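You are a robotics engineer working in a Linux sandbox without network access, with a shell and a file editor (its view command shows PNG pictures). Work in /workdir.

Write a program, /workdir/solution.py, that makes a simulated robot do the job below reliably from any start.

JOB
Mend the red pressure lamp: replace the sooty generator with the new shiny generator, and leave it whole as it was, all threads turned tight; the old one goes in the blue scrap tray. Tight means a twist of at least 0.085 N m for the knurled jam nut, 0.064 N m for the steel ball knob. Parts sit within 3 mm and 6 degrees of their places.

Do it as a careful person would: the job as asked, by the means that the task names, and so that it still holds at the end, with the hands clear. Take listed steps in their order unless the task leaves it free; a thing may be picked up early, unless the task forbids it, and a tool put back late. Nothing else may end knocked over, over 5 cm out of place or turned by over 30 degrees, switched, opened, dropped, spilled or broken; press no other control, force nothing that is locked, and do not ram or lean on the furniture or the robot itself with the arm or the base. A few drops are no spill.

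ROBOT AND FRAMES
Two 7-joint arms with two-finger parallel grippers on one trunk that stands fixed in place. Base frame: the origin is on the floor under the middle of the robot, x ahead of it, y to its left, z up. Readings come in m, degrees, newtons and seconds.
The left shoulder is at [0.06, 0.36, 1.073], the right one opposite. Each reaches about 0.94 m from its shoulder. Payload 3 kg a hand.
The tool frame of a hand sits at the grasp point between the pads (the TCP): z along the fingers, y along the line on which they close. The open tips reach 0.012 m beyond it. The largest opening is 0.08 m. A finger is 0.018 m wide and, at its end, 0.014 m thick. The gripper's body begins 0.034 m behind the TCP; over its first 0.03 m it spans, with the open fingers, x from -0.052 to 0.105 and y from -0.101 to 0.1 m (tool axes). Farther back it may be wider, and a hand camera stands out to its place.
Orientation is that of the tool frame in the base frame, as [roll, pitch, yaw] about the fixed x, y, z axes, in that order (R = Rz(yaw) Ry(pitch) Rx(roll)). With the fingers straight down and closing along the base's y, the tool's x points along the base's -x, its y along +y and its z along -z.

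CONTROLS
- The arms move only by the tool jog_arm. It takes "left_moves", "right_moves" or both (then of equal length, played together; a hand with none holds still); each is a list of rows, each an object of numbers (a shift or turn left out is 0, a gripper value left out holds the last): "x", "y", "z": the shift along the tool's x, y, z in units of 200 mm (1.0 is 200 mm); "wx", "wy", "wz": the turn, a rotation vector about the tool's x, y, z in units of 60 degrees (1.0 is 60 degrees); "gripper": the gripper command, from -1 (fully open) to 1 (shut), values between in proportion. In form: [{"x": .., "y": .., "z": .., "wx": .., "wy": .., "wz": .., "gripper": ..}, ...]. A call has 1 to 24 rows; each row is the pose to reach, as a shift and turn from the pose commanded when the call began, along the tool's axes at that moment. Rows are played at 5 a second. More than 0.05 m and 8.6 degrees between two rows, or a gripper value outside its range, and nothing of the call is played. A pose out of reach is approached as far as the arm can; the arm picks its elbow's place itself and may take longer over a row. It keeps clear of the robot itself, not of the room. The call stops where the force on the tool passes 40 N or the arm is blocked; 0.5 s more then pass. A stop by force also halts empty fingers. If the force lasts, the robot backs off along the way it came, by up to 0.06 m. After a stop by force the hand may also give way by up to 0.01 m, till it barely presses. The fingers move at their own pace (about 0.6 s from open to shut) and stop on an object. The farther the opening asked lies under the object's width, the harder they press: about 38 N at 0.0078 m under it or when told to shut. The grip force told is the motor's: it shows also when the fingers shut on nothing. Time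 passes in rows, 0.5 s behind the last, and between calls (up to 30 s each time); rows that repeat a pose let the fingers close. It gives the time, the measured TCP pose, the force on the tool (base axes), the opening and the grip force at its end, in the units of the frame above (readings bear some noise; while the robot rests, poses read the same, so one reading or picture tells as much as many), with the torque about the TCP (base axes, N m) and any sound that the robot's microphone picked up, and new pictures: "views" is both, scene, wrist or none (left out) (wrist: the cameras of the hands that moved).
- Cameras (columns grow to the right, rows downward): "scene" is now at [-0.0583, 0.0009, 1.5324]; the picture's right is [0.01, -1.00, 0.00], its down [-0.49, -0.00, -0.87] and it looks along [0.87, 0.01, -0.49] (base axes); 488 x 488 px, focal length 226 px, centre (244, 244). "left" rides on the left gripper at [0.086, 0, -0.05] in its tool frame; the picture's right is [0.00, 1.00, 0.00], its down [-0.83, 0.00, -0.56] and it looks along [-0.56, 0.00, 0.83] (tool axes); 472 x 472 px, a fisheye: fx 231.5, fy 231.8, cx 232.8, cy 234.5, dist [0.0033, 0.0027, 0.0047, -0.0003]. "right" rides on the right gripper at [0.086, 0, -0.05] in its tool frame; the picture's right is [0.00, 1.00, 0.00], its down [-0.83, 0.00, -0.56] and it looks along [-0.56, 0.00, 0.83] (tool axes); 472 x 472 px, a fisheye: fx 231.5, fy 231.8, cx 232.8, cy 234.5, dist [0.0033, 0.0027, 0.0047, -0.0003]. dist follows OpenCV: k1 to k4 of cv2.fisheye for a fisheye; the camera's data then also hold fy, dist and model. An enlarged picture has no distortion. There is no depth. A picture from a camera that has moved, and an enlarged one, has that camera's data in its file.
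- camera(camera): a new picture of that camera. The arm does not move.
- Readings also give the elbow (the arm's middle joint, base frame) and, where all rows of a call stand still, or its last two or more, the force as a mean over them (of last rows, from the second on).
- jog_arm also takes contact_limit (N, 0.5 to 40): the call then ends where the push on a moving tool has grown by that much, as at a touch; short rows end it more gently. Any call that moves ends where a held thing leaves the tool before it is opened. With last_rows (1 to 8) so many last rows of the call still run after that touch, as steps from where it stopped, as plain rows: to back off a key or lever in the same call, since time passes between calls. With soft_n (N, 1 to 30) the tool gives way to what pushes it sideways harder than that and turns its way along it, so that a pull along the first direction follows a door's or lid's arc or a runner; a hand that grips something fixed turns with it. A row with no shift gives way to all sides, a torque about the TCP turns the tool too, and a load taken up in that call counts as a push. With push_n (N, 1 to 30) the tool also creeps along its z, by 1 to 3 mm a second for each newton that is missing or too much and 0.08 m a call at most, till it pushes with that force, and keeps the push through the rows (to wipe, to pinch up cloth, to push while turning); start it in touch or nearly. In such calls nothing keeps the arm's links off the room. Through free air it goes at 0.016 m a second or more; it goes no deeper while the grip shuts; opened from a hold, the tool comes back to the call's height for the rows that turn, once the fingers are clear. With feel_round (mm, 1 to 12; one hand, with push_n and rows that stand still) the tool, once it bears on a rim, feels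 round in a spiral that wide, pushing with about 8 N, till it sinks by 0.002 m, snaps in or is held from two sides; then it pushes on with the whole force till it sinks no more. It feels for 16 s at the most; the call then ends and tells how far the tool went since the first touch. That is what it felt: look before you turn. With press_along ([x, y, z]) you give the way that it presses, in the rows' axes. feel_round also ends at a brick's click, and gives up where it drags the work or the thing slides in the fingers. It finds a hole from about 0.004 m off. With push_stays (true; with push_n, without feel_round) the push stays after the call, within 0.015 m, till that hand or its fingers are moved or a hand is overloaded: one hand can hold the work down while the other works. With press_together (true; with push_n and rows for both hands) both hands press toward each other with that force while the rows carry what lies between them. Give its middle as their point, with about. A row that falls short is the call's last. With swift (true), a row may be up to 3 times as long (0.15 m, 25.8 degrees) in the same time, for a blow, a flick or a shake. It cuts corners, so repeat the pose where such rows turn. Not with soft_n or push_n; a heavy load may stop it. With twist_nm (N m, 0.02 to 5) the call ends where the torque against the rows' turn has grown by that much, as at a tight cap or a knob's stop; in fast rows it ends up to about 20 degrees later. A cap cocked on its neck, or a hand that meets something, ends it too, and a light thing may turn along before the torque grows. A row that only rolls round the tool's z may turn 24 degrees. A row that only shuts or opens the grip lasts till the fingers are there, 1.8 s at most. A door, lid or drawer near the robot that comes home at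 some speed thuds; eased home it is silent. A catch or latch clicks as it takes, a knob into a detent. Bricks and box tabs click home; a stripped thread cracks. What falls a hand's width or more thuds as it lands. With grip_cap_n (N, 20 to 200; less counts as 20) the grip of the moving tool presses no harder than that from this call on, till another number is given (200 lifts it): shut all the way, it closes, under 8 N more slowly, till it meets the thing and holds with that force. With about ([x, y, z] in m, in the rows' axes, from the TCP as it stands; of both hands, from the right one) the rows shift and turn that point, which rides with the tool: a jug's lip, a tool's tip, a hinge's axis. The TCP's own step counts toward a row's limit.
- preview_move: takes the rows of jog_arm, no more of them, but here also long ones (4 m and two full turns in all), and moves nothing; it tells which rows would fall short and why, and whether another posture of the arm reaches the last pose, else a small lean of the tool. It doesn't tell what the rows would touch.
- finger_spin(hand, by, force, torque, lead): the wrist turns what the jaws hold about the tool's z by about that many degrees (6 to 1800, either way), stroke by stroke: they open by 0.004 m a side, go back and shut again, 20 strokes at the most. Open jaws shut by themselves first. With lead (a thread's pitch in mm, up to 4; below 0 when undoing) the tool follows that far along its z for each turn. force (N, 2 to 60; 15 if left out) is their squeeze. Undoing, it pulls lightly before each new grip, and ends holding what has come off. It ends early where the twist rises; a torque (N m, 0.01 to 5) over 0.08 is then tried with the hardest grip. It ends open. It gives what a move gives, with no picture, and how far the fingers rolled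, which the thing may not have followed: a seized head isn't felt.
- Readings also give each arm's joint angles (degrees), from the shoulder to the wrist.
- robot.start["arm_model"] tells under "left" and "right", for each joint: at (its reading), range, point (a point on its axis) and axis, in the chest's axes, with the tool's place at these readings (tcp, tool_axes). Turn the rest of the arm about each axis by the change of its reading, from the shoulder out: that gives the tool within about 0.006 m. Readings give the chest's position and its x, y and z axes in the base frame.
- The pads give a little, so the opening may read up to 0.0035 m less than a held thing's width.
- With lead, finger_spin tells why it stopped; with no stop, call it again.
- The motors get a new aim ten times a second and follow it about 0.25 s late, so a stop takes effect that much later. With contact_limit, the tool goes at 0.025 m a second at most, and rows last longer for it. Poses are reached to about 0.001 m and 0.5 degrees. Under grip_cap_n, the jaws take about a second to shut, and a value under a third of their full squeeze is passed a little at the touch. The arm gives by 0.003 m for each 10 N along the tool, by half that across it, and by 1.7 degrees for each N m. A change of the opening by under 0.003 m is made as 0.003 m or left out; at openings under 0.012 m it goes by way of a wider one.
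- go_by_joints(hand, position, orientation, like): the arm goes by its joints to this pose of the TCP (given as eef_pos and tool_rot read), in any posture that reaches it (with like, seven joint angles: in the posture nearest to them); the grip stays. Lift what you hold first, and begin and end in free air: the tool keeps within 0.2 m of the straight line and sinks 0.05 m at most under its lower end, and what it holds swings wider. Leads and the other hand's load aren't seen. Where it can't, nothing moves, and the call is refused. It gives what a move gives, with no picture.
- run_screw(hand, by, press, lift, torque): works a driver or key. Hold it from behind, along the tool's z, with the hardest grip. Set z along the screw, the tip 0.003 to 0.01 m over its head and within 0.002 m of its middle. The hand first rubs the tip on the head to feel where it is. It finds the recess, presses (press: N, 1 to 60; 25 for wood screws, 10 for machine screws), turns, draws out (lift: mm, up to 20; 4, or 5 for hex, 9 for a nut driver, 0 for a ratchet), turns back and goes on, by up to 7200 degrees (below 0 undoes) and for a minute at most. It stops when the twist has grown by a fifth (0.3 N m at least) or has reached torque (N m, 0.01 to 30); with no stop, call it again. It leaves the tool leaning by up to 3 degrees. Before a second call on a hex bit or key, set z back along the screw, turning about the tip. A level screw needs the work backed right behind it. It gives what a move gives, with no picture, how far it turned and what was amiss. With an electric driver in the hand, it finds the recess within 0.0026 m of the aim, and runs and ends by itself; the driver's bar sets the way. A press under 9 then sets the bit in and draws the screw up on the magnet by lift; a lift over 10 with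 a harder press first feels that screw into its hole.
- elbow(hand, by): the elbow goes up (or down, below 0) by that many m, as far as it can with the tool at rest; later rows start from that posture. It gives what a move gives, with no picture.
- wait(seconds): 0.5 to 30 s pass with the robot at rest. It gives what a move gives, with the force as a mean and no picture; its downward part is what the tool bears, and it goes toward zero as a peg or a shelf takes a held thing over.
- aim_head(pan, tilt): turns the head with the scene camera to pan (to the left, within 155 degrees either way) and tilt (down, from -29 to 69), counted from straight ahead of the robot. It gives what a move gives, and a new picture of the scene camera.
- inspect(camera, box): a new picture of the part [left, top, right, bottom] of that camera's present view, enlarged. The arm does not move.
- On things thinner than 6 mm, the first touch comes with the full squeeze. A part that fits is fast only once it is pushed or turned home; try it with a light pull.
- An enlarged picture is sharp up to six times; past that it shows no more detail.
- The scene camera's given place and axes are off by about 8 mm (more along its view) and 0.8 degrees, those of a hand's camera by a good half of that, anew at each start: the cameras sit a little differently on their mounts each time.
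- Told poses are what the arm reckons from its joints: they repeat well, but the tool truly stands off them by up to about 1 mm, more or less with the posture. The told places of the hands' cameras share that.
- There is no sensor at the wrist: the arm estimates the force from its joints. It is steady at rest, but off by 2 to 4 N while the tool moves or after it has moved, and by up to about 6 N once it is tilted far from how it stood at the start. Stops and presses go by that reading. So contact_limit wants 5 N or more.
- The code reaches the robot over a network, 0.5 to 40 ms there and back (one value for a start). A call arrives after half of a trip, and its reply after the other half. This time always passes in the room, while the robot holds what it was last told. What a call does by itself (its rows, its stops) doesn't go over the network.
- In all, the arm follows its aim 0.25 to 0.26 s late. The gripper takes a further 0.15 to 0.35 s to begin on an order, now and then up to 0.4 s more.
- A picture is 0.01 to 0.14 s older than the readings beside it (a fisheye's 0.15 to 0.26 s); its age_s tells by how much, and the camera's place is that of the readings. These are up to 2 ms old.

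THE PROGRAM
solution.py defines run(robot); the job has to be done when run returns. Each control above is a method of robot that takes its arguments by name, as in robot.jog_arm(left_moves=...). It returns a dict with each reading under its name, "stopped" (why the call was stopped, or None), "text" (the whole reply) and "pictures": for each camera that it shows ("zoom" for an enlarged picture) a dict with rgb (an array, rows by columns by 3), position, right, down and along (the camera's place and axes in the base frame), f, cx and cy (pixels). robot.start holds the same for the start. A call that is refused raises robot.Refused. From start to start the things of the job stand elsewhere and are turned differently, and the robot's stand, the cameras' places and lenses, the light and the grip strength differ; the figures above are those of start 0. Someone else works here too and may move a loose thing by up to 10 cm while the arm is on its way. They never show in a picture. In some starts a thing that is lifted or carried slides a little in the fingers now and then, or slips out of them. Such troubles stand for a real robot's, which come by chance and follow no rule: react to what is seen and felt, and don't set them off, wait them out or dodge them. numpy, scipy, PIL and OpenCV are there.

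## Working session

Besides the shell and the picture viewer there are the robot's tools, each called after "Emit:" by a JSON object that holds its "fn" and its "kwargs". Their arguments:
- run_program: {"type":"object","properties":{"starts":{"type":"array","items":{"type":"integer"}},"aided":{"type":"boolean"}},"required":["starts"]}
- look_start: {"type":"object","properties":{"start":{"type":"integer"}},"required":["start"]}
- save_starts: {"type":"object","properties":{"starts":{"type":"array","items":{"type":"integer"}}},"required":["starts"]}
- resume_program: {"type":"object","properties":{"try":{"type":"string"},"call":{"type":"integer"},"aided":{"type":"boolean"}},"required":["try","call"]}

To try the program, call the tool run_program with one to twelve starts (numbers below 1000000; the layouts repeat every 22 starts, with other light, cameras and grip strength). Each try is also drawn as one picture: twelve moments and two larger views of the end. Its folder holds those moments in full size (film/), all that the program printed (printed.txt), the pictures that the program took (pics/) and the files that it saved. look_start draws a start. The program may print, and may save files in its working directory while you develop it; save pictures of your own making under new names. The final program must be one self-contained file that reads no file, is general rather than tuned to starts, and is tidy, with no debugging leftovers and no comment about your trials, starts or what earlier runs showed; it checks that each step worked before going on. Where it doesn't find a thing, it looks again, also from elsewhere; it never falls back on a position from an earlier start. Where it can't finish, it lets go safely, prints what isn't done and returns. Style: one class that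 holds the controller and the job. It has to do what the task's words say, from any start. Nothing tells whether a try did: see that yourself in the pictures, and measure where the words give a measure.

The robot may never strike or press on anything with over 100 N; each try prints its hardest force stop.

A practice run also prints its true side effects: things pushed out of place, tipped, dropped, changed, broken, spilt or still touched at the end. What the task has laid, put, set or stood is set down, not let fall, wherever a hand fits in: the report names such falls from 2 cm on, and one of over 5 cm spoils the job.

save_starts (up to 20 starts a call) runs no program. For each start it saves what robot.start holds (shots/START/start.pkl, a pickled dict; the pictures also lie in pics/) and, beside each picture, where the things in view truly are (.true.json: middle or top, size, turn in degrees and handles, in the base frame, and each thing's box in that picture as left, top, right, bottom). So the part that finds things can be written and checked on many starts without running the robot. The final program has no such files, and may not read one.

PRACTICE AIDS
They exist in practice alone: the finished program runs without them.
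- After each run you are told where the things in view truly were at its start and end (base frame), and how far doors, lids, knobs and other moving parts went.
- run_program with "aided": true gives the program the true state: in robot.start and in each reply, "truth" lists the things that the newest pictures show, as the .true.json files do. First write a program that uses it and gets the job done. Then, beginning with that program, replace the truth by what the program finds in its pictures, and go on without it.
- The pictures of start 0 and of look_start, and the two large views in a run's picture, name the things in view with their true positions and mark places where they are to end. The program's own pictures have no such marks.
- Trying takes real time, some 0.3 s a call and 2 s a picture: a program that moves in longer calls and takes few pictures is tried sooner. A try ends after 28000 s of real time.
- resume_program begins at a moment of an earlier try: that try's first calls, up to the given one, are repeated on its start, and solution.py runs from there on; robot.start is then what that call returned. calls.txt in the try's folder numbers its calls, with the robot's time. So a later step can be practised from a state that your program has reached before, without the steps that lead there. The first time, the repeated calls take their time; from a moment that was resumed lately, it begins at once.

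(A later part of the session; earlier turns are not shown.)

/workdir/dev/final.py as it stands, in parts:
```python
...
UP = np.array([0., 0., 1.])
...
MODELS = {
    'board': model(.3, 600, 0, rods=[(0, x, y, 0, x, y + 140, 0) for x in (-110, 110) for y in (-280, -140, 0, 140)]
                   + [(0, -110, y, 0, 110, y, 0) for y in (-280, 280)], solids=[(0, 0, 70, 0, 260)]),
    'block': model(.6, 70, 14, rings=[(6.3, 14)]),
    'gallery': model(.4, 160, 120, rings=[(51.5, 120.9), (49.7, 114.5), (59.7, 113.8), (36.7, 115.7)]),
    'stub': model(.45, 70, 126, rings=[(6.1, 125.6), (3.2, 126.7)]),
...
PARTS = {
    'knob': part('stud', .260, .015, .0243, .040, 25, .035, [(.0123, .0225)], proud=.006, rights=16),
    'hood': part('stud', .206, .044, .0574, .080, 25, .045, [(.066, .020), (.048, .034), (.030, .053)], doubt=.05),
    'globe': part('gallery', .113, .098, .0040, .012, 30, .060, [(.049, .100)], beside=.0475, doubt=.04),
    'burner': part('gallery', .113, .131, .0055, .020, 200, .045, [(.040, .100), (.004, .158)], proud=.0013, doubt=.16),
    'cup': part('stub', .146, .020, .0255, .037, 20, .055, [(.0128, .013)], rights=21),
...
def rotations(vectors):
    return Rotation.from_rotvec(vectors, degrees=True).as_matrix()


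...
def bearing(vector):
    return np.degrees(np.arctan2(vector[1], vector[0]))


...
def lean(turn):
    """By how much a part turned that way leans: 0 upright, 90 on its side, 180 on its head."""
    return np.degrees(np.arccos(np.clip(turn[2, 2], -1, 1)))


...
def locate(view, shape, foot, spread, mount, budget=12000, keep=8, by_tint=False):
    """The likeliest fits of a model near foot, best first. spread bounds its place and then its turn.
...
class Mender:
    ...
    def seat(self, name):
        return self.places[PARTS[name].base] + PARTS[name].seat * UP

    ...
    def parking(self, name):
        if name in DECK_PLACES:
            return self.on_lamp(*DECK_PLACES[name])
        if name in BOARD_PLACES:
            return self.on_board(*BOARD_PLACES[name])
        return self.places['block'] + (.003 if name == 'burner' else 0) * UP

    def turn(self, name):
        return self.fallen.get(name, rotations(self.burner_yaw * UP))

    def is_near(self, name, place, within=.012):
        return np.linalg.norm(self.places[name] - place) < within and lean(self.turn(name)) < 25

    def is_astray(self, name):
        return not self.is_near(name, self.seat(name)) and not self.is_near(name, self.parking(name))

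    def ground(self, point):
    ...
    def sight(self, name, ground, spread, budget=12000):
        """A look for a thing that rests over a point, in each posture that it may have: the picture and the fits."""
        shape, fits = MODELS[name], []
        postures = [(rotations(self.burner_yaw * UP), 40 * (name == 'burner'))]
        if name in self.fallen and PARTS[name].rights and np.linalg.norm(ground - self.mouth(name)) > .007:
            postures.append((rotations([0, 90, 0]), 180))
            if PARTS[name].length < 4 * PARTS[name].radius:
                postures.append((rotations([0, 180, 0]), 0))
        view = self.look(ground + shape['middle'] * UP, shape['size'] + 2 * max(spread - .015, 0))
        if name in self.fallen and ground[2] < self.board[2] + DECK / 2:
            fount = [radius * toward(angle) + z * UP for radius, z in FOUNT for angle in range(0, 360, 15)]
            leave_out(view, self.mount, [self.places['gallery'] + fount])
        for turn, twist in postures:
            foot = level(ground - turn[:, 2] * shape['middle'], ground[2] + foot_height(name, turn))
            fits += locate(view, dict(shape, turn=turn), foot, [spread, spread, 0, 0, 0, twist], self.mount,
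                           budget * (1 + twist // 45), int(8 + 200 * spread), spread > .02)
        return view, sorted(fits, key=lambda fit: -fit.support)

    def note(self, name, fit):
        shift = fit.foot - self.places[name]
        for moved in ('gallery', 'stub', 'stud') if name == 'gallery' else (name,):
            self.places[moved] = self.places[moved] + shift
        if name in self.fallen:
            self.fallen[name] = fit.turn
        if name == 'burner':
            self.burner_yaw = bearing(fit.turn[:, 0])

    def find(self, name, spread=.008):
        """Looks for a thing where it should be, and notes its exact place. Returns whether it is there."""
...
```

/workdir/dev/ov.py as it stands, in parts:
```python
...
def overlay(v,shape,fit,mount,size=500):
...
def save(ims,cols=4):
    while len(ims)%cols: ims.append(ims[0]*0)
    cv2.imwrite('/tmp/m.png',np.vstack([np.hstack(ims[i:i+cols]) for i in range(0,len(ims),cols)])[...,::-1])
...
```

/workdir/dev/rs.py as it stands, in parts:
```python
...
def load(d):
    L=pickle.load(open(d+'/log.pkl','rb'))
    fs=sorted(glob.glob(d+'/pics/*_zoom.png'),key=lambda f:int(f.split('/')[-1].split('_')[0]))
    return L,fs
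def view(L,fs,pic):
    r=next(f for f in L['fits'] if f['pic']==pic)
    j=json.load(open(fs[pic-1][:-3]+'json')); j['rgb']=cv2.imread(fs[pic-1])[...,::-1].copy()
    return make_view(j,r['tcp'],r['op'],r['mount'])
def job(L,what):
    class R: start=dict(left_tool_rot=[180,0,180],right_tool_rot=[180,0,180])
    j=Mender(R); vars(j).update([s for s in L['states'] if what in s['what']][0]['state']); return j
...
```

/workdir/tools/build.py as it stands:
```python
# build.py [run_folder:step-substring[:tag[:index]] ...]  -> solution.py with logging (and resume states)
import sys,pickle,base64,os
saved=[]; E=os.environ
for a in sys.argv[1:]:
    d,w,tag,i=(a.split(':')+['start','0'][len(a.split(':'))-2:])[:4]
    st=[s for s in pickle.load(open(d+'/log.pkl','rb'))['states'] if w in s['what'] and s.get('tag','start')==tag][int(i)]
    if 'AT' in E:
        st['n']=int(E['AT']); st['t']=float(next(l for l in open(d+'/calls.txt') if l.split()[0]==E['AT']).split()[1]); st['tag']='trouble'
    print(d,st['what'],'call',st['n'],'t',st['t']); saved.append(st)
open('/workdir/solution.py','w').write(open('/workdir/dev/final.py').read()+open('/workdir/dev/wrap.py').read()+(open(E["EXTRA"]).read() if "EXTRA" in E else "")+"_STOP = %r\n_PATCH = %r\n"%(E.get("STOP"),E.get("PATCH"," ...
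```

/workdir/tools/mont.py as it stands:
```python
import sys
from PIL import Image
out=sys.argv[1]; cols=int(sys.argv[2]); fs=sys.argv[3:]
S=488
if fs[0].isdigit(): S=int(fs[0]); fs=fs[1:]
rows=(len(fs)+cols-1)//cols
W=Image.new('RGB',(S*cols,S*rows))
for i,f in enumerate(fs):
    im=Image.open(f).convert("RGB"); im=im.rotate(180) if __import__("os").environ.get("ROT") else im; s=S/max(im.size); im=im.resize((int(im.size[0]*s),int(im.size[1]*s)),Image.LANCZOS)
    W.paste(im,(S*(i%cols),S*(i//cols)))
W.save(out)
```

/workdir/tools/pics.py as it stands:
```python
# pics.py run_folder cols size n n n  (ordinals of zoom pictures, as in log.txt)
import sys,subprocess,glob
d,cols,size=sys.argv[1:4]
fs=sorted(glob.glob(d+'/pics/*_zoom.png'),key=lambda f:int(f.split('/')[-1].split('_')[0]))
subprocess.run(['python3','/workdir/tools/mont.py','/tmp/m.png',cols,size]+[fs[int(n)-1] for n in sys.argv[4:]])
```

```bash
cd /workdir; grep -n -A28 "===== take off the globe" runs/045_start33/log.txt | cut -c1-200; python3 tools/pics.py runs/045_start33 3 500 22 23 24
```

```text
81:===== take off the globe call 87 cpu 11
82-88 305.4 jog_ l 1  [0.1, 0.0, 310.7] 0 F [1, -1, 1] op 80.0 0 q [14, 35, 3, 58, -2, 87, 16] 
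83-89 309.9 jog_ l 19  [-30.6, 36.3, 312.1] -140 F [2, 0, -2] op 12.0 0 q [15, 12, 7, 102, -52, 55, -91] 
84-90 310.8 jog_ l 2  [-31.0, 36.4, 270.6] -140 F [0, 0, -1] op 12.0 0 q [15, 14, 6, 104, -54, 52, -87] 
85-   see 92 pic 22 globe  [-0.1, 0.3, 113.0] sup 0.84  moved [-0.1, 0.3, 0.0]  err [-0.3, -0.5, 0.0] true yaw 0.0 tilt 0
86-93 312.6 jog_ l 1  [-30.9, 36.6, 252.6] -140 F [0, 0, 0] op 12.0 0 q [15, 15, 6, 105, -57, 50, -84] 
87-94 314.8 jog_ l 2 {'contact_limit': 7} [-30.6, 36.1, 211.3] -140 F [1, 0, 0] op 12.0 0 q [15, 18, 6, 107, -60, 48, -81] 
88-95 315.6 jog_ l 1  [-31.7, 36.9, 211.2] -140 F [0, 0, -1] op 12.0 0 q [15, 17, 6, 107, -60, 47, -80] 
89-96 316.7 jog_ l 1 {'grip_cap_n': 30} [-31.2, 36.8, 211.5] -140 F [0, 1, 1] op 4.2 28 q [15, 18, 5, 107, -60, 47, -80] 
90-97 318.6 jog_ l 7 {'contact_limit': 12} [-30.7, 36.9, 241.2] -139 F [0, 1, -5] op 4.2 28 q [15, 16, 6, 106, -57, 50, -84] 
91-98 319.7 jog_ l 10  [-31.0, 36.6, 291.2] -140 F [0, 0, -2] op 0.0 22 q [15, 13, 7, 103, -53, 53, -89] STOP stopped in row 4 (left hand): the held thing left the tool; the commanded pose is now the 
92-   !! 98 stopped in row 4 (left hand): the held thing left the tool; the commanded pose is now the measured one
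93-TROUBLE RuntimeError('the globe slipped out of the fingers')
94-100 322.8 jog_ l 1 {'grip_cap_n': 200} [-31.0, 36.5, 291.2] -140 F [0, 0, -2] op 11.0 0 q [15, 13, 7, 103, -53, 53, -89] 
95-   see 102 pic 23 globe  [-8.7, -0.2, 113.0] sup 0.49  moved [-8.7, -0.2, 0.0]  err [5.2, -1.0, -2.0] true yaw 10.0 tilt 5
96-103 324.7 jog_ l 1  [-30.7, 36.4, 320.4] -140 F [0, 1, -2] op 11.0 0 q [15, 12, 7, 101, -51, 56, -92] 
97-104 325.8 jog_ l 3  [-90.3, -30.1, 321.7] -150 F [1, 1, 0] op 11.0 0 q [15, 6, 12, 105, -32, 56, -108] 
98-105 326.5 jog_ l 1  [-89.7, -29.6, 320.6] -150 F [1, 0, 0] op 11.0 0 q [14, 6, 12, 105, -32, 56, -108] 
99-   see 107 pic 24 globe  [-8.0, 0.2, 113.0] sup 0.47  moved [-8.0, 0.2, 0.0]  err [5.9, -0.5, -2.0] true yaw 10.0 tilt 5
100-   see 108 pic 25 globe  [-84.0, -90.1, 0.0] sup 0.25  moved [-84.1, 129.9, 0.0]  err [-70.2, -90.8, -115.0] true yaw 10.0 tilt 5
101-   see 109 pic 26 globe  [-83.5, -91.0, 0.0] sup 0.12  moved [0.6, -0.9, 0.0]  err [-69.6, -91.7, -115.0] true yaw 10.0 tilt 5
102-   see 110 pic 27 globe  [-44.2, -163.3, 0.0] sup 0.12  moved [-8.1, 3.0, 0.0]  err [-30.3, -164.0, -115.0] true yaw 10.0 tilt 5
103-   see 111 pic 28 globe  [-49.9, -165.8, 0.0] sup 0.14  moved [-4.5, 0.9, 0.0]  err [-36.0, -166.6, -115.0] true yaw 10.0 tilt 5
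104-   see 112 pic 29 globe  [59.7, 57.3, 0.0] sup 0.25  moved [59.7, 57.3, 0.0]  err [73.6, 56.6, -115.0] true yaw 10.0 tilt 5
105-   see 113 pic 30 globe  [60.9, 51.0, 0.0] sup 0.17  moved [1.2, -6.2, 0.0]  err [74.8, 50.3, -115.0] true yaw 10.0 tilt 5
106-   see 114 pic 31 globe  [24.8, 62.3, 0.0] sup 0.22  moved [6.0, -1.9, 0.0]  err [38.7, 61.5, -115.0] true yaw 10.0 tilt 5
107-   see 115 pic 32 globe  [29.1, 62.2, 0.0] sup 0.19  moved [2.8, -0.2, 0.0]  err [43.0, 61.5, -115.0] true yaw 10.0 tilt 5
108-   see 116 pic 33 globe  [-64.1, 166.5, 0.0] sup 0.27  moved [-64.0, -53.5, 0.0]  err [-50.2, 165.7, -115.0] true yaw 10.0 tilt 5
109-   see 117 pic 34 globe  [-62.8, 170.2, 0.0] sup 0.13  moved [1.4, 3.7, 0.0]  err [-48.9, 169.5, -115.0] true yaw 10.0 tilt 5
```

View /tmp/m.png

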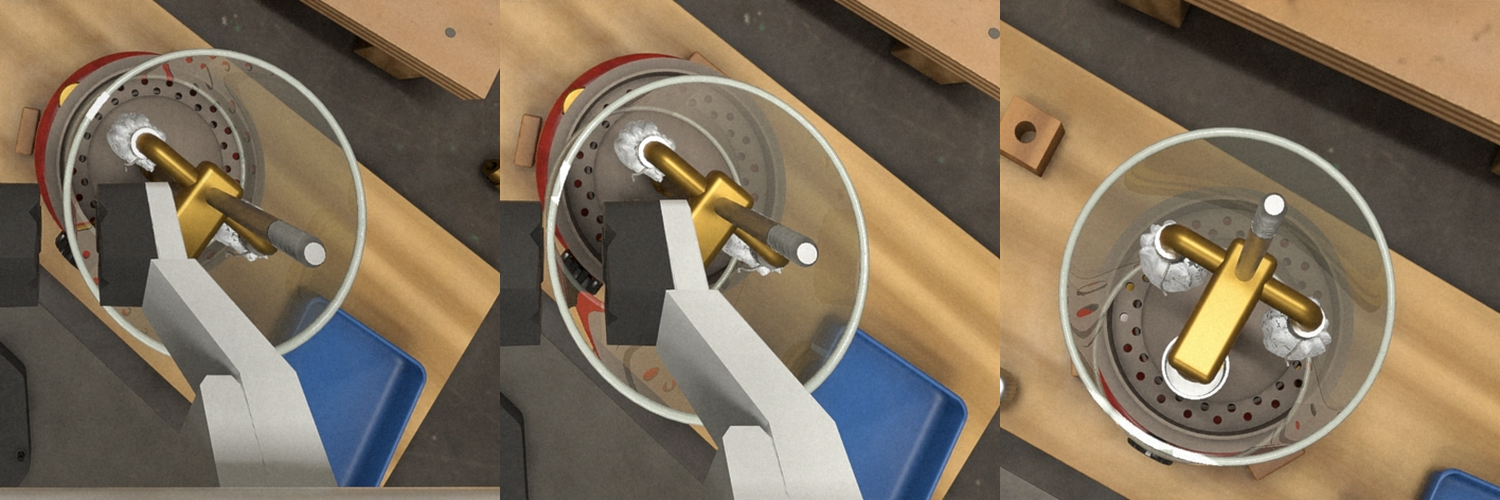

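```bash
cd /workdir; cat dev/drops.py; grep -l "slipped" runs/*/printed.txt | while read f; do echo "$f: $(grep -h slipped $f | tr '\n' ';' | cut -c1-200) => $(grep -h 'mended\|Not done' $f | cut -c1-60)"; done
```

```text
# ---- practice drops: (step, how many rows into carrying above which foot height)
_DROPS = [('take off the knob', .28, 0), ('take off the knob', .28, .09), ('tighten the knob', .10, 0), ('fit the hood', .08, 0),
          ('take off the hood', .25, 0), ('take off the cup', .21, 0), ('fit the cup', .19, 0), ('unscrew the jam nut', .21, .02),
          ('tighten the jam nut', .17, 0), ('fit the new generator', .09, 0), ('fit the new generator', .2, .05), ('scrap the sooty generator', .15, .1)]
_call1 = Mender.call


def _call_drop(self, control, **k):
    if not hasattr(_D, 'drop'):
        _D.drop = _DROPS[_CASES[min(_CASES, key=lambda p: np.linalg.norm(np.subtract(p, self.robot.start['left_eef_pos'])))]] if not _RESUME else _DROPS[_RESUMED_CASE]
        print('practice drop', _D.drop)
    hand = 'right' if 'right_moves' in k else 'left'
    held = self.held[hand]
    if _D.drop and control == 'jog_arm' and held and _D.states and _D.what == _D.drop[0] and 'twist_nm' not in k:
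        foot = self.held_foot(hand)
        _D.first = getattr(_D, 'first', foot)
        for i, row in enumerate(k[hand + '_moves']):
            p = foot + self.tool(hand) @ np.array([row.get(a, 0) * .2 for a in 'xyz'])
            if p[2] - self.board[2] > _D.drop[1] and apart(p, _D.first) >= _D.drop[2]:
                _D.drop = None
                _call1(self, control, **{hand + '_moves': k[hand + '_moves'][:i + 1]})
                _say('DROP at', _rel(self.held_foot(hand)))
                _call1(self, control, **{hand + '_moves': [{'gripper': 1 - min(held.width + .008, .08) / .04}]})
                return dict(_call1(self, control, **{hand + '_moves': [{'gripper': 1}]}), stopped='the held thing left the tool')
    return _call1(self, control, **k)


Mender.call = _call_drop
_shift0 = Mender.shift_held


def _shift(self):
    h = self.held['left']
    _say('SHIFT hold', round(h.yaw), h.tilt, _mm(h.width), '->', _rel(h.end[0]), round(h.end[1]), h.end[2])
    _shift0(self)


Mender.shift_held = _shift
_RESUMED_CASE = 0
_CASES = {(0.537, 0.342, 1.36): 0, (0.531, 0.405, 1.304): 1, (0.474, 0.299, 1.297): 2, (0.508, 0.298, 1.372): 3, (0.52, 0.313, 1.347): 4, (0.553, 0.166, 1.272): 5, (0.467, 0.289, 1.341): 6, (0.461, 0.253, 1.276): 7, (0.522, 0.322, 1.32): 8, (0.46, 0.155, 1.338): 9, (0.523, 0.337, 1.348): 10, (0.52, 0.266, 1.374): 11}
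runs/041_start18/printed.txt: Trying to tighten the jam nut: the nut slipped out of the fingers; => Not done: tighten the jam nut, fit the cup, fit the burner, 
runs/043_start0/printed.txt: Trying to take off the knob: the knob slipped out of the fingers;Trying to take off the knob: the knob slipped out of the fingers; => Not done: take off the knob, take off the hood, see how the 
runs/043_start1/printed.txt: Trying to take off the knob: the knob slipped out of the fingers; => Not done: take off the knob, take off the hood, see how the 
runs/043_start11/printed.txt: Trying to unscrew the jam nut: the nut slipped out of the fingers; => Not done: unscrew the jam nut, scrap the sooty generator, fi
runs/043_start12/printed.txt: Trying to take off the globe: the globe slipped out of the fingers; => Not done: take off the globe, pull the burner, take off the 
runs/043_start14/printed.txt: Trying to fit the new generator: the new generator slipped out of the fingers; => The lamp is mended.
runs/043_start16/printed.txt: Trying to scrap the sooty generator: the old generator slipped out of the fingers; => Not done: scrap the sooty generator, fit the new generator, 
runs/043_start2/printed.txt: Trying to tighten the knob: the knob slipped out of the fingers; => Not done: tighten the knob
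runs/043_start4/printed.txt: Trying to take off the globe: the globe slipped out of the fingers;Trying to fit the hood: the hood slipped out of the fingers;Trying to fit the hood: the hood slipped out of the fingers;Trying to tig => The lamp is mended.
runs/043_start5/printed.txt: Trying to take off the hood: the hood slipped out of the fingers; => The lamp is mended.
runs/043_start8/printed.txt: Trying to take off the cup: the cup slipped out of the fingers; => Not done: take off the cup, unscrew the jam nut, scrap the s
runs/043_start9/printed.txt: Trying to fit the cup: the cup slipped out of the fingers; => The lamp is mended.
runs/045_start33/printed.txt: Trying to take off the globe: the globe slipped out of the fingers; => Not done: take off the globe, pull the burner, take off the 
```

```bash
cd /workdir; cat > /tmp/g33.py <<'E'
import sys; sys.path.insert(0,'/workdir/dev')
from ov import *
L,fs=load('runs/045_start33'); j=job(L,'take off the globe'); ims=[]
sh=MODELS['globe']
for pic in (22,23,24,156,169):
    v=view(L,fs,pic); r=next(f for f in L['fits'] if f['pic']==pic)
    for budget in (12000,60000):
        t=time.process_time()
        fits=locate(v,sh,j.seat('globe')+.004*UP,[.018,.018,.006,8,8],j.mount,budget,12)
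        f=fits[0]
        print(pic,budget,'cpu %.1f'%(time.process_time()-t),'foot',np.round((f.foot-j.board)*1000,1),'top',np.round((f.foot+.1*f.turn[:,2]-j.board)*1000,1),'lean %.1f az %.0f sup %.2f'%(lean(f.turn),bearing(f.turn[:,2]),f.support),'true',np.round((r['true']-j.board)*1000,1))
    ims.append(overlay(v,sh,f,j.mount,400))
save(ims,3)
E
OMP_NUM_THREADS=1 python3 /tmp/g33.py
```

```text
22 12000 cpu 0.5 foot [-1.00e-01  3.00e-01  1.13e+02] top [-2.00e-01  3.00e-01  2.13e+02] lean 0.0 az 112 sup 0.84 true [1.00e-01 7.00e-01 1.13e+02]
22 60000 cpu 1.6 foot [-1.00e-01  2.00e-01  1.13e+02] top [-2.00e-01  3.00e-01  2.13e+02] lean 0.0 az 107 sup 0.84 true [1.00e-01 7.00e-01 1.13e+02]
23 12000 cpu 0.5 foot [-16.8  -1.  119.3] top [-10.    0.4 219.1] lean 4.0 az 12 sup 0.73 true [-13.9   0.7 115. ]
23 60000 cpu 2.1 foot [-18.4   0.3 119.9] top [ -9.9   0.4 219.5] lean 4.9 az 1 sup 0.82 true [-13.9   0.7 115. ]
24 12000 cpu 0.5 foot [-5.600e+00  1.000e-01  1.178e+02] top [-1.260e+01  2.000e-01  2.175e+02] lean 4.0 az 179 sup 0.63 true [-13.9   0.7 115. ]
24 60000 cpu 2.0 foot [-18.6   0.2 119.6] top [-1.010e+01  2.000e-01  2.192e+02] lean 4.9 az -0 sup 0.72 true [-13.9   0.7 115. ]
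156 12000 cpu 0.5 foot [-18.5   0.4 119.9] top [ -9.7   0.4 219.5] lean 5.1 az -0 sup 0.82 true [-13.9   0.7 115. ]
156 60000 cpu 2.0 foot [-18.5   0.4 119.9] top [ -9.7   0.4 219.5] lean 5.1 az -0 sup 0.82 true [-13.9   0.7 115. ]
169 12000 cpu 0.4 foot [-1.900e+01  1.000e-01  1.195e+02] top [-1.010e+01  2.000e-01  2.191e+02] lean 5.1 az 0 sup 0.74 true [-13.9   0.7 115. ]
169 60000 cpu 2.0 foot [-1.900e+01  1.000e-01  1.195e+02] top [-1.010e+01  2.000e-01  2.191e+02] lean 5.1 az 0 sup 0.74 true [-13.9   0.7 115. ]
```

```bash
cd /workdir; for s in 0 1 2 4 8 11 12 16; do echo "== $s"; cut -c1-130 runs/043_start$s/printed.txt | grep -v "(call" | head -9; done; grep -n -B12 -A22 "globe slipped" runs/043_start12/log.txt | cut -c1-170
```

```text
== 0
practice drop ('take off the knob', 0.28, 0)
Trying to take off the knob: the knob slipped out of the fingers
Trying to take off the knob: stopped in row 11 (left hand): the force on the tool passed its limit at 49 N (the readings are from 
Trying to take off the knob: the knob slipped out of the fingers
Trying to take off the knob: the knob is not between the fingers
Not done: take off the knob, take off the hood, see how the lamp is turned, take off the globe, pull the burner, take off the cup,
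calls 126 t 379.3
== 1
practice drop ('take off the knob', 0.28, 0.09)
Trying to take off the knob: the knob slipped out of the fingers
Trying to take off the knob: the hand has no room round the knob
Trying to take off the knob: the hand has no room round the knob
Trying to take off the knob: the hand has no room round the knob
Not done: take off the knob, take off the hood, see how the lamp is turned, take off the globe, pull the burner, take off the cup,
calls 91 t 300.2
== 2
practice drop ('tighten the knob', 0.1, 0)
Trying to tighten the knob: the knob slipped out of the fingers
Trying to tighten the knob: the knob is not between the fingers
Trying to tighten the knob: the knob is not between the fingers
Trying to tighten the knob: the hand has no room round the knob
Not done: tighten the knob
calls 757 t 1327.2
== 4
practice drop ('fit the hood', 0.08, 0)
Trying to take off the globe: the globe slipped out of the fingers
Trying to fit the hood: the hood slipped out of the fingers
Trying to fit the hood: the hood slipped out of the fingers
Trying to tighten the knob: the knob slipped out of the fingers
The lamp is mended.
calls 721 t 1337.2
== 8
practice drop ('take off the cup', 0.21, 0)
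Trying to take off the cup: the cup slipped out of the fingers
Trying to take off the cup: the hand has no room round the cup
Trying to take off the cup: the hand has no room round the cup
Trying to take off the cup: the hand has no room round the cup
Not done: take off the cup, unscrew the jam nut, scrap the sooty generator, fit the new generator, tighten the jam nut, fit the cu
calls 191 t 469.3
== 11
practice drop ('unscrew the jam nut', 0.21, 0.02)
Trying to unscrew the jam nut: the nut slipped out of the fingers
Trying to unscrew the jam nut: the hand has no room round the nut
Trying to unscrew the jam nut: the hand has no room round the nut
Trying to unscrew the jam nut: the hand has no room round the nut
Not done: unscrew the jam nut, scrap the sooty generator, fit the new generator, tighten the jam nut, fit the cup, fit the burner,
calls 340 t 707.1
== 12
practice drop ('tighten the jam nut', 0.17, 0)
Trying to take off the globe: the globe slipped out of the fingers
Trying to take off the globe: the globe does not go into its place
Trying to take off the globe: the globe does not go into its place
Trying to take off the globe: the globe does not go into its place
Not done: take off the globe, pull the burner, take off the cup, unscrew the jam nut, scrap the sooty generator, fit the new gener
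calls 367 t 609.3
== 16
practice drop ('scrap the sooty generator', 0.15, 0.1)
Trying to scrap the sooty generator: the old generator slipped out of the fingers
Trying to scrap the sooty generator: the hand has no room round the old generator
Trying to scrap the sooty generator: the hand has no room round the old generator
Trying to scrap the sooty generator: the hand has no room round the old generator
Not done: scrap the sooty generator, fit the new generator, tighten the jam nut, fit the cup, fit the burner, fit the globe, fit t
calls 367 t 758.7
76-===== take off the globe call 86 cpu 10
77-87 302.2 jog_ l 1  [-0.3, -0.4, 310.0] 0 F [0, 1, 0] op 80.1 0 q [15, 34, 3, 59, -2, 87, 16] 
78-88 306.5 jog_ l 19  [-30.9, 35.8, 311.1] -140 F [1, 0, 0] op 12.5 0 q [15, 12, 7, 102, -52, 54, -91] 
79-89 307.5 jog_ l 2  [-29.9, 38.2, 270.6] -140 F [1, 2, 2] op 12.5 0 q [15, 14, 6, 104, -55, 51, -87] 
80-   see 91 pic 22 globe  [0.6, 0.3, 113.0] sup 0.86  moved [0.6, 0.3, 0.0]  err [-0.7, -0.6, 0.1] true yaw 0.0 tilt 0
81-92 309.3 jog_ l 1  [-28.8, 36.5, 253.1] -140 F [1, 0, 2] op 12.5 0 q [15, 15, 6, 105, -56, 50, -85] 
82-93 311.5 jog_ l 2 {'contact_limit': 7} [-30.4, 36.6, 211.5] -140 F [1, -1, 0] op 12.5 0 q [15, 18, 5, 107, -60, 47, -80] 
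83-94 312.2 jog_ l 1  [-29.4, 37.7, 211.0] -140 F [0, -2, 1] op 12.5 0 q [15, 18, 5, 106, -59, 48, -81] 
84-95 313.3 jog_ l 1 {'grip_cap_n': 30} [-30.4, 36.6, 211.4] -140 F [-1, -1, 0] op 4.2 30 q [16, 18, 5, 107, -60, 48, -80] 
85-96 315.2 jog_ l 7 {'contact_limit': 12} [-29.8, 37.4, 241.2] -140 F [0, -1, -4] op 4.2 30 q [15, 16, 6, 106, -57, 50, -84] 
86-97 316.2 jog_ l 10  [-30.2, 36.7, 291.0] -141 F [1, 0, -2] op 0.0 23 q [15, 13, 7, 103, -54, 52, -90] STOP stopped in row 4 (left hand): the held thing left the tool; 
87-   !! 97 stopped in row 4 (left hand): the held thing left the tool; the commanded pose is now the measured one
88:TROUBLE RuntimeError('the globe slipped out of the fingers')
89-99 319.4 jog_ l 1 {'grip_cap_n': 200} [-30.0, 36.6, 290.7] -141 F [1, -1, -2] op 10.9 0 q [15, 13, 7, 103, -54, 52, -90] 
90-   see 101 pic 23 globe  [-0.9, 1.2, 113.0] sup 0.84  moved [-0.9, 1.2, 0.0]  err [-0.2, -0.7, 0.1] true yaw 12.0 tilt 0
91-102 321.2 jog_ l 1  [-31.5, 37.6, 271.3] -140 F [1, 0, 1] op 10.9 0 q [15, 14, 6, 105, -55, 51, -87] 
92-   see 104 pic 24 globe  [-0.7, 1.0, 113.0] sup 0.80  moved [0.2, -0.1, 0.0]  err [-0.0, -0.9, 0.1] true yaw 12.0 tilt 0
93-105 323.1 jog_ l 1  [-31.5, 37.3, 253.5] -140 F [2, 1, -1] op 10.9 0 q [15, 14, 6, 106, -56, 49, -85] 
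94-106 325.2 jog_ l 2 {'contact_limit': 7} [-30.9, 37.9, 211.1] -140 F [0, -1, 2] op 10.9 0 q [15, 18, 5, 107, -60, 47, -80] 
95-107 326.0 jog_ l 1  [-31.0, 37.8, 210.6] -140 F [1, 1, 0] op 10.9 0 q [15, 18, 5, 107, -60, 47, -80] 
96-108 327.1 jog_ l 1 {'grip_cap_n': 30} [-31.2, 37.2, 210.9] -140 F [1, 0, 1] op 3.9 30 q [15, 17, 5, 107, -60, 47, -80] 
97-109 329.0 jog_ l 7 {'contact_limit': 12} [-30.8, 37.5, 241.1] -140 F [2, 1, -4] op 3.9 30 q [15, 16, 6, 106, -57, 49, -84] 
98-110 331.5 jog_ l 10  [-30.6, 36.6, 389.0] -140 F [1, -1, -2] op 3.9 30 q [15, 10, 8, 94, -47, 61, -99] 
99-   see 112 pic 25 globe held [-0.1, 2.1, 290.5] sup 0.85  moved [0.8, 1.5, 0.1]  err [-0.4, -0.8, 0.6] true yaw 14.0 tilt 1
100-   see 112 pic 25 globe held [-0.1, 2.1, 290.6] sup 0.86  moved [0.7, 1.5, 7.2]  err [-0.4, -0.7, 0.7] true yaw 14.0 tilt 1
101-113 334.9 jog_ l 5  [30.8, 198.4, 389.6] -150 F [0, 0, -3] op 3.9 31 q [1, 11, 2, 96, -38, 40, -124] 
102-114 346.2 jog_ l 7 {'contact_limit': 8} [31.3, 199.6, 137.7] -150 F [0, 0, -2] op 3.9 30 q [6, 27, -8, 105, -68, 19, -89] 
103-   see 116 pic 26 globe held [53.5, 161.0, 39.7] sup 0.61  moved [-2.0, 0.8, -0.1]  err [1.3, 2.1, 6.7] true yaw 3.0 tilt 5
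104-   see 116 pic 26 globe held [53.7, 160.8, 39.1] sup 0.61  moved [-1.8, 0.6, 6.4]  err [1.5, 1.9, 6.2] true yaw 3.0 tilt 5
105-   see 117 pic 27 block  [55.6, 160.0, 0.0] sup 0.84  moved [0.0, 0.2, 0.0] 
106-118 348.1 jog_ l 1 {'contact_limit': 10} [33.5, 199.1, 138.3] -150 F [0, 0, -2] op 3.9 30 q [6, 28, -8, 105, -68, 19, -89] 
107-119 350.4 jog_ l 9 {'contact_limit': 6} [33.0, 198.5, 105.3] -150 F [1, 0, 0] op 3.9 30 q [8, 31, -10, 104, -73, 17, -83] 
108-120 352.1 jog_ l 8 {'contact_limit': 5} [33.5, 198.7, 102.7] -150 F [1, 0, 0] op 3.9 30 q [8, 32, -10, 104, -74, 17, -82] STOP stopped in row 6 (left hand): the force
109-   see 122 pic 28 globe held [56.5, 159.7, 5.0] sup 0.63  moved [-0.3, -0.3, 0.1]  err [0.3, 1.8, 7.1] true yaw 4.0 tilt 5
110-   see 122 pic 28 globe held [57.0, 158.7, 4.0] sup 0.62  moved [0.2, -1.4, 6.0]  err [0.8, 0.8, 6.1] true yaw 4.0 tilt 5
```

```bash
cd /workdir; cp dev/final.py dev/final_v4.py; python3 - <<'E'
p='dev/final.py'; s=open(p).read()
def rep(a,b):
    global s
    assert s.count(a)==1,(s.count(a),a)
    s=s.replace(a,b)
rep('''        return not self.is_near(name, self.seat(name)) and not self.is_near(name, self.parking(name))
''','''        within = max(.012, PARTS[name].radius / 2)
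        return not any(self.is_near(name, place(name), within) for place in (self.seat, self.parking))
''')
rep('''                           budget * (1 + twist // 45), int(8 + 200 * spread), spread > .02)
        return view, sorted(fits, key=lambda fit: -fit.support)
''','''                           budget * (1 + twist // 45), int(8 + 200 * spread), spread > .02)
        if name in self.fallen and not PARTS[name].rights and spread < .02:
            fits.append(self.perched(view, name, ground))
        return view, sorted(fits, key=lambda fit: -fit.support)

    def perched(self, view, name, ground):
        """The fit of a part that has come down askew on a rim, told as an upright one that is gripped alike."""
        shape, part = dict(MODELS[name], turn=rotations(self.burner_yaw * UP)), PARTS[name]
        fit = locate(view, shape, ground + .004 * UP, [.018, .018, .008, 10, 10], self.mount, 100000, 16)[0]
        fit.foot += part.grip * (fit.turn[:, 2] - UP)
        fit.turn, fit.support = shape['turn'], fit.support - part.doubt
        return fit
''')
open(p,'w').write(s)
E
cat > /tmp/g33.py <<'E'
import sys; sys.path.insert(0,'/workdir/dev')
from ov import *
np.set_printoptions(suppress=True)
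L,fs=load('runs/045_start33'); j=job(L,'take off the globe'); j.fallen['globe']=np.eye(3)
for pic in (22,23,24,156,169):
    v=view(L,fs,pic); j.look=lambda *a:v; j.places['globe']=j.seat('globe')
    for k in range(2):
        t=time.process_time(); ok=j.find('globe')
        print(pic,ok,'cpu %.1f'%(time.process_time()-t),np.round((j.places['globe']-j.board)*1000,1),j.is_astray('globe'))
E
OMP_NUM_THREADS=1 python3 /tmp/g33.py; STOP="take off the cup" python3 tools/build.py "runs/045_start33:take off the globe:trouble:0"
```

```text
22 True cpu 3.4 [ -0.1   0.3 113. ] False
22 True cpu 3.3 [ -0.1   0.3 113. ] False
23 True cpu 3.4 [ -8.6  -0.6 117.5] False
23 True cpu 3.5 [ -8.6  -1.2 117.2] False
24 True cpu 2.6 [-10.4   0.2 118. ] False
24 True cpu 2.6 [-10.2   0.2 119.3] False
156 True cpu 2.7 [ -9.9   0.4 119.5] False
156 True cpu 2.1 [ -8.2  -1.3 116.2] False
169 True cpu 2.6 [-10.3   0.2 119.1] False
169 True cpu 3.4 [-10.3   0.2 119.1] False
runs/045_start33 take off the globe call 99 t 321.7
```

```bash
cd /workdir; python3 - <<'E'
p='dev/final.py'; s=open(p).read()
def rep(a,b):
    global s
    assert s.count(a)==1,(s.count(a),a)
    s=s.replace(a,b)
rep('''        shape, part = dict(MODELS[name], turn=rotations(self.burner_yaw * UP)), PARTS[name]
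        fit = locate(view, shape, ground + .004 * UP, [.018, .018, .008, 10, 10], self.mount, 100000, 16)[0]
        fit.foot += part.grip * (fit.turn[:, 2] - UP)
        fit.turn, fit.support = shape['turn'], fit.support - part.doubt
        return fit
''','''        part, upright = PARTS[name], rotations(self.burner_yaw * UP)
        fit = SimpleNamespace(foot=ground + .004 * UP, turn=upright)
        for spread in ([.018, .018, .008, 10, 10], [.004, .004, .004, 5, 5]):
            fit = locate(view, dict(MODELS[name], turn=fit.turn), fit.foot, spread, self.mount, 60000, 16)[0]
        fit.foot += part.grip * (fit.turn[:, 2] - UP)
        fit.turn, fit.support = upright, fit.support - part.doubt
        return fit
''')
open(p,'w').write(s)
E
OMP_NUM_THREADS=1 python3 /tmp/g33.py; STOP="take off the cup" python3 tools/build.py "runs/045_start33:take off the globe:trouble:0"
```

```text
22 True cpu 2.7 [ -0.1   0.3 113. ] False
22 True cpu 2.7 [ -0.1   0.3 113. ] False
23 True cpu 3.4 [-10.1   0.3 119.4] False
23 True cpu 3.4 [-10.    0.4 119.6] False
24 True cpu 2.4 [-10.4   0.2 118.3] False
24 True cpu 2.4 [-10.1   0.2 120. ] False
156 True cpu 3.2 [ -9.9   0.4 119.5] False
156 True cpu 3.4 [ -9.9   0.4 119.5] False
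169 True cpu 2.9 [-10.2   0.2 119.1] False
169 True cpu 3.7 [-10.3   0.2 119.2] False
runs/045_start33 take off the globe call 99 t 321.7
```

Emit:
{"fn": "resume_program", "kwargs": {"try": "045_start33", "call": 99, "aided": true}}

```text
start 33: the program ran to its end; ended at 417 s after 61 calls; force stops 0; side effects: none; picture: runs/046_start33/film.png
truly, at the start (base frame, m): shiny generator middle [0.695, 0.025, 0.877], turned -90.0 degrees; preheater cup middle [0.728, 0.16, 0.984], turned -90.0 degrees; dusty glass globe middle [0.755, 0.16, 0.995], turned -90.0 degrees; red enamel hood middle [0.755, 0.16, 1.064], turned -90.0 degrees; knurled jam nut middle [0.728, 0.16, 0.963], turned -90.0 degrees; tarnished burner middle [0.742, 0.16, 1.024], turned -90.0 degrees; steel ball knob middle [0.755, 0.16, 1.103], turned -90.0 degrees; scrap top [0.706, -0.051, 0.836], turned 7.0 degrees
truly, at the end (base frame, m): shiny generator middle [0.695, 0.025, 0.877], turned -90.0 degrees; preheater cup middle [0.728, 0.16, 0.984], turned -90.0 degrees; dusty glass globe middle [0.81, 0.32, 0.882], turned -87.0 degrees; red enamel hood middle [0.707, 0.379, 0.858], turned -115.0 degrees; knurled jam nut middle [0.728, 0.16, 0.963], turned -90.0 degrees; tarnished burner middle [0.797, 0.32, 0.914], turned -90.0 degrees; steel ball knob middle [0.667, 0.264, 0.843], turned -172.0 degrees; sooty generator middle [0.728, 0.16, 0.989], turned -90.0 degrees; scrap top [0.706, -0.051, 0.836], turned 7.0 degrees; filler cap middle [0.963, 0.197, 0.968], turned -90.0 degrees; red lamp fount middle [0.754, 0.16, 0.896], turned -90.0 degrees; repair board middle [0.755, 0.16, 0.833], turned -90.0 degrees; looped generator tube middle [1.03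, 0.196, 1.069], turned -90.0 degrees; lantern mantle middle [1.051, 0.224, 1.089], turned -90.0 degrees; pressure lantern middle [1.04, 0.2, 1.052], turned -90.0 degrees; lantern mantle middle [1.051, 0.18, 1.088], turned -90.0 degrees
truly, parts that move: fuel valve wheel turns from 0 (shut) to 180 (open) degrees: 0 at the start, 0 to 0 on the way, 0 at the end; lantern bail turns from 0 (shut) to 160 (open) degrees: -0 at the start, -0 to -0 on the way, -0 at the end; generator jam nut turns from 0 (shut) to 1440 (open) degrees: 0 at the start, 0 to 0 on the way, 0 at the end
calls 160 t 417.0
```

```bash
cd /workdir; grep -n -A26 "===== tighten the jam" runs/041_start18/log.txt | cut -c1-190; grep -n "^35[0-6] " runs/041_start18/calls.txt | cut -c1-150; cat /tmp/p18.py; python3 - <<'E'
import pickle
L=pickle.load(open('/workdir/runs/041_start18/log.pkl','rb'))
s=[s for s in L['states'] if 'tighten the jam' in s['what']][0]
print({k:(v if k not in('lenses',) else '') for k,v in s['state'].items()})
E
```

```text
321:===== tighten the jam nut call 339 cpu 10
322-340 692.6 jog_ l 2  [-26.8, -0.7, 289.7] 69 F [0, 0, 0] op 22.4 0 q [27, 31, -9, 67, 4, 82, 87] 
323-341 698.1 jog_ l 24  [7.1, -25.6, 290.0] -96 F [0, -1, -1] op 31.4 0 q [33, 51, -3, 40, -37, 97, -63] 
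324-342 699.3 jog_ l 3  [10.8, -26.6, 290.8] -110 F [-1, 0, -1] op 31.4 0 q [34, 52, -4, 40, -41, 96, -80] 
325-343 700.5 jog_ l 3  [10.1, -26.7, 207.9] -110 F [-1, -1, -1] op 31.4 0 q [34, 51, -3, 52, -41, 89, -73] 
326-   see 345 pic 47 nut  [10.2, -27.0, 115.0] sup 0.85 moved [-0.2, -0.1, 0.0]  err [0.2, -0.3, -0.2] true yaw 157.0 tilt 0
327-346 702.3 jog_ l 1  [10.5, -27.4, 186.7] -110 F [-1, 1, 0] op 31.4 0 q [34, 51, -3, 55, -42, 86, -71] 
328-347 704.8 jog_ l 2 {'contact_limit': 7} [10.0, -27.0, 138.6] -110 F [-2, 0, 0] op 31.4 0 q [34, 53, -3, 58, -42, 83, -68] 
329-348 705.5 jog_ l 1  [9.9, -27.1, 137.5] -110 F [-2, 0, 0] op 31.4 0 q [34, 53, -3, 58, -42, 83, -68] 
330-349 707.3 jog_ l 1 {'grip_cap_n': 30} [9.9, -27.0, 137.3] -110 F [-2, 0, 0] op 20.5 25 q [34, 53, -3, 58, -42, 82, -68] 
331-350 709.0 jog_ l 6 {'contact_limit': 12} [10.6, -26.9, 167.0] -110 F [-2, 0, -1] op 20.5 25 q [34, 52, -3, 56, -42, 85, -70] 
332-351 710.5 jog_ l 5  [9.4, -27.3, 241.0] -110 F [-1, -1, 0] op 8.3 0 q [34, 50, -4, 49, -41, 92, -76] STOP stopped in row 5 (left hand): the held thing left the tool; the commanded pose i
333-   !! 351 stopped in row 5 (left hand): the held thing left the tool; the commanded pose is now the measured one
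334-TROUBLE RuntimeError('the nut slipped out of the fingers')
335-353 713.7 jog_ l 1  [9.8, -26.6, 208.0] -110 F [-1, 0, 0] op 30.7 0 q [34, 50, -3, 53, -41, 88, -73] 
336-   see 355 pic 48 nut  [16.0, -27.7, 115.0] sup 0.17 moved [5.8, -0.7, 0.0]  err [43.0, 92.1, 118.8] true yaw 56.0 tilt 90
337-356 715.9 jog_ l 3  [9.8, -27.0, 299.2] -110 F [-1, 0, -1] op 30.7 0 q [35, 50, -4, 41, -41, 96, -80] 
338-357 717.6 jog_ l 6  [-79.8, -57.0, 299.9] -150 F [0, 0, 1] op 30.7 0 q [26, 15, 7, 95, -34, 59, -103] 
339-358 718.3 jog_ l 1  [-79.9, -57.6, 300.8] -149 F [-1, 0, 2] op 30.7 0 q [26, 16, 7, 94, -33, 60, -102] 
340-   see 360 pic 49 nut  [17.9, -34.2, 115.0] sup 0.16 moved [7.7, -7.2, 0.0]  err [44.9, 85.5, 118.8] true yaw 56.0 tilt 90
341-   see 361 pic 50 nut  [14.9, 16.0, 0.0] sup 0.68 moved [4.8, 43.0, 0.0]  err [42.0, 135.7, 3.8] true yaw 56.0 tilt 90
342-   see 362 pic 51 nut  [-21.4, -113.7, 0.0] sup 0.24 moved [2.1, -4.2, 0.0]  err [5.6, 6.1, 3.8] true yaw 56.0 tilt 90
343-   see 363 pic 52 nut  [-21.5, -113.7, 0.0] sup 0.25 moved [1.0, 0.5, 0.0]  err [5.6, 6.0, 3.8] true yaw 56.0 tilt 90
344-   see 364 pic 53 nut  [22.6, 3.3, 115.0] sup 0.50 moved [22.2, -0.9, 0.0]  err [49.7, 123.0, 118.8] true yaw 56.0 tilt 90
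345-365 722.8 jog_ l 10  [-9.5, -147.0, 299.4] -98 F [-1, 0, 1] op 30.7 0 q [37, 49, 1, 41, -30, 84, -56] 
346-366 723.9 jog_ l 3  [-9.4, -147.0, 301.2] -99 F [-1, 0, 1] op 30.7 0 q [37, 49, 1, 40, -30, 84, -56] 
347-   see 368 pic 54 nut  [16.6, -34.8, 115.0] sup 0.23 moved [6.4, -7.8, 0.0]  err [43.6, 84.9, 118.8] true yaw 56.0 tilt 90
350:350 709.0 s jog_arm
351:351 710.5 s jog_arm
352:352 712.5 s wait
353:353 713.7 s jog_arm
354:354 714.7 s wait
355:355 714.7 s inspect
356:356 715.9 s jog_arm
import sys; sys.path.insert(0,'/workdir/dev')
from rs import *
def show(j,name,mid,az,yaw,tilt,z=0):
    Q=rotations(az*UP)@rotations([0,90,0]); j.fallen[name]=Q
    j.places[name]=level(j.board+[*mid,0]-Q[:,2]*PARTS[name].length/2,j.board[2]+z+PARTS[name].radius)
    t=time.time(); hs=j.holds(name); h=j.plan(name,yaw,tilt)
    print(name,mid,az,'holds',len(hs),h and (round(h.yaw),h.tilt,round(h.width*1000),np.round((h.end[0]-j.board)*1000),round(h.end[1]),h.end[2]),'%.1fs'%(time.time()-t))
L,fs=load('runs/041_start18'); j=job(L,'tighten the jam'); print(j.board,j.board_yaw)
show(j,'nut',(-.025,-.115),56,-120,-45)
L,fs=load('runs/043_start11'); j=job(L,'unscrew the jam'); print(j.board,j.board_yaw); j.places['cup']=j.parking('cup')
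show(j,'nut',(-.004,-.04),101,-120,-45,.115)
{'at_rest': True, 'aims': {'left': (np.float64(68.71696388986531), 0), 'right': (40, 30)}, 'held': {'left': None, 'right': None}, 'mount': array([ 0.00239065, -0.0026359 ,  0.0010019 ,  0.08742001,  0.17870445,
       -0.48593932]), 'board': array([0.75501849, 0.10975356, 0.83184514]), 'board_yaw': np.float64(0.33669556913898974), 'burner_yaw': np.float64(-0.03425829555560588), 'places': {'gallery': array([0.75543631, 0.11395609, 0.83184514]), 'stud': array([0.75543631, 0.11395609, 0.83184514]), 'stub': array([0.7284372 , 0.10928232, 0.83184514]), 'block': array([0.81011105, 0.26960489, 0.83184514]), 'knob': array([0.66621915, 0.21500002, 0.83184514]), 'hood': array([0.70734296, 0.32910188, 0.83184514]), 'globe': array([0.81071079, 0.26894271, 0.83184514]), 'burner': array([0.81025623, 0.26932965, 0.83484514]), 'cup': array([0.78172528, 0.10960469, 0.94684514]), 'nut': array([0.7654389 , 0.08277907, 0.94684514]), 'new generator': array([0.72859637, 0.10979835, 0.94784514])}, 'strays': set(), 'undone': [], 'lenses': ''}
```

```bash
cd /workdir; AT=353 STOP="fit the cup" PATCH="job.aims['left']=(-110,-45); job.at_rest=False; job.tray=None; del job.strays, job.undone; job.fallen={'nut':np.eye(3)}" python3 tools/build.py "runs/041_start18:tighten the jam"
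```

```text
runs/041_start18 tighten the jam nut call 353 t 713.7
```

Emit:
{"fn": "resume_program", "kwargs": {"try": "041_start18", "call": 353, "aided": true}}

```text
start 18: the program ran to its end; ended at 771 s after 43 calls; force stops 0; side effects: none; picture: runs/047_start18/film.png
truly, at the start (base frame, m): shiny generator middle [0.695, -0.025, 0.877], turned -90.0 degrees; preheater cup middle [0.728, 0.11, 0.984], turned -90.0 degrees; dusty glass globe middle [0.755, 0.11, 0.995], turned -90.0 degrees; red enamel hood middle [0.755, 0.11, 1.064], turned -90.0 degrees; knurled jam nut middle [0.728, 0.11, 0.963], turned -90.0 degrees; tarnished burner middle [0.742, 0.11, 1.024], turned -90.0 degrees; steel ball knob middle [0.755, 0.11, 1.103], turned -90.0 degrees; sooty generator middle [0.728, 0.11, 0.989], turned -90.0 degrees; scrap top [0.732, -0.108, 0.836], turned -174.0 degrees
truly, at the end (base frame, m): shiny generator middle [0.729, 0.109, 0.989], turned -82.0 degrees; preheater cup middle [0.783, 0.116, 0.954], turned -57.0 degrees; dusty glass globe middle [0.81, 0.269, 0.882], turned -97.0 degrees; red enamel hood middle [0.707, 0.329, 0.858], turned -119.0 degrees; knurled jam nut middle [0.728, -0.01, 0.842], turned -34.0 degrees; tarnished burner middle [0.797, 0.269, 0.914], turned -90.0 degrees; steel ball knob middle [0.666, 0.214, 0.843], turned -165.0 degrees; sooty generator middle [0.731, -0.11, 0.84], turned -81.0 degrees; scrap top [0.732, -0.108, 0.836], turned -174.0 degrees; red lamp fount middle [0.755, 0.113, 0.896], turned -82.0 degrees; repair board middle [0.755, 0.11, 0.833], turned -90.0 degrees; filler cap middle [0.963, 0.147, 0.968], turned -90.0 degrees; blue scrap tray middle [0.732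, -0.108, 0.843], turned -174.0 degrees; looped generator tube middle [1.03, 0.146, 1.069], turned -90.0 degrees
truly, parts that move: fuel valve wheel turns from 0 (shut) to 180 (open) degrees: 0 at the start, 0 to 0 on the way, 0 at the end; lantern bail turns from 0 (shut) to 160 (open) degrees: -0 at the start, -0 to -0 on the way, -0 at the end
   (call 390)
Trying to tighten the jam nut: the hand has no room round the nut
   (call 391)
Trying to tighten the jam nut: the hand has no room round the nut
   (call 392)
Trying to tighten the jam nut: the hand has no room round the nut
   (call 393)
Trying to tighten the jam nut: the hand has no room round the nut
Not done: tighten the jam nut, fit the cup, fit the burner, fit the globe, fit the hood, tighten the knob
calls 396 t 771.2
```

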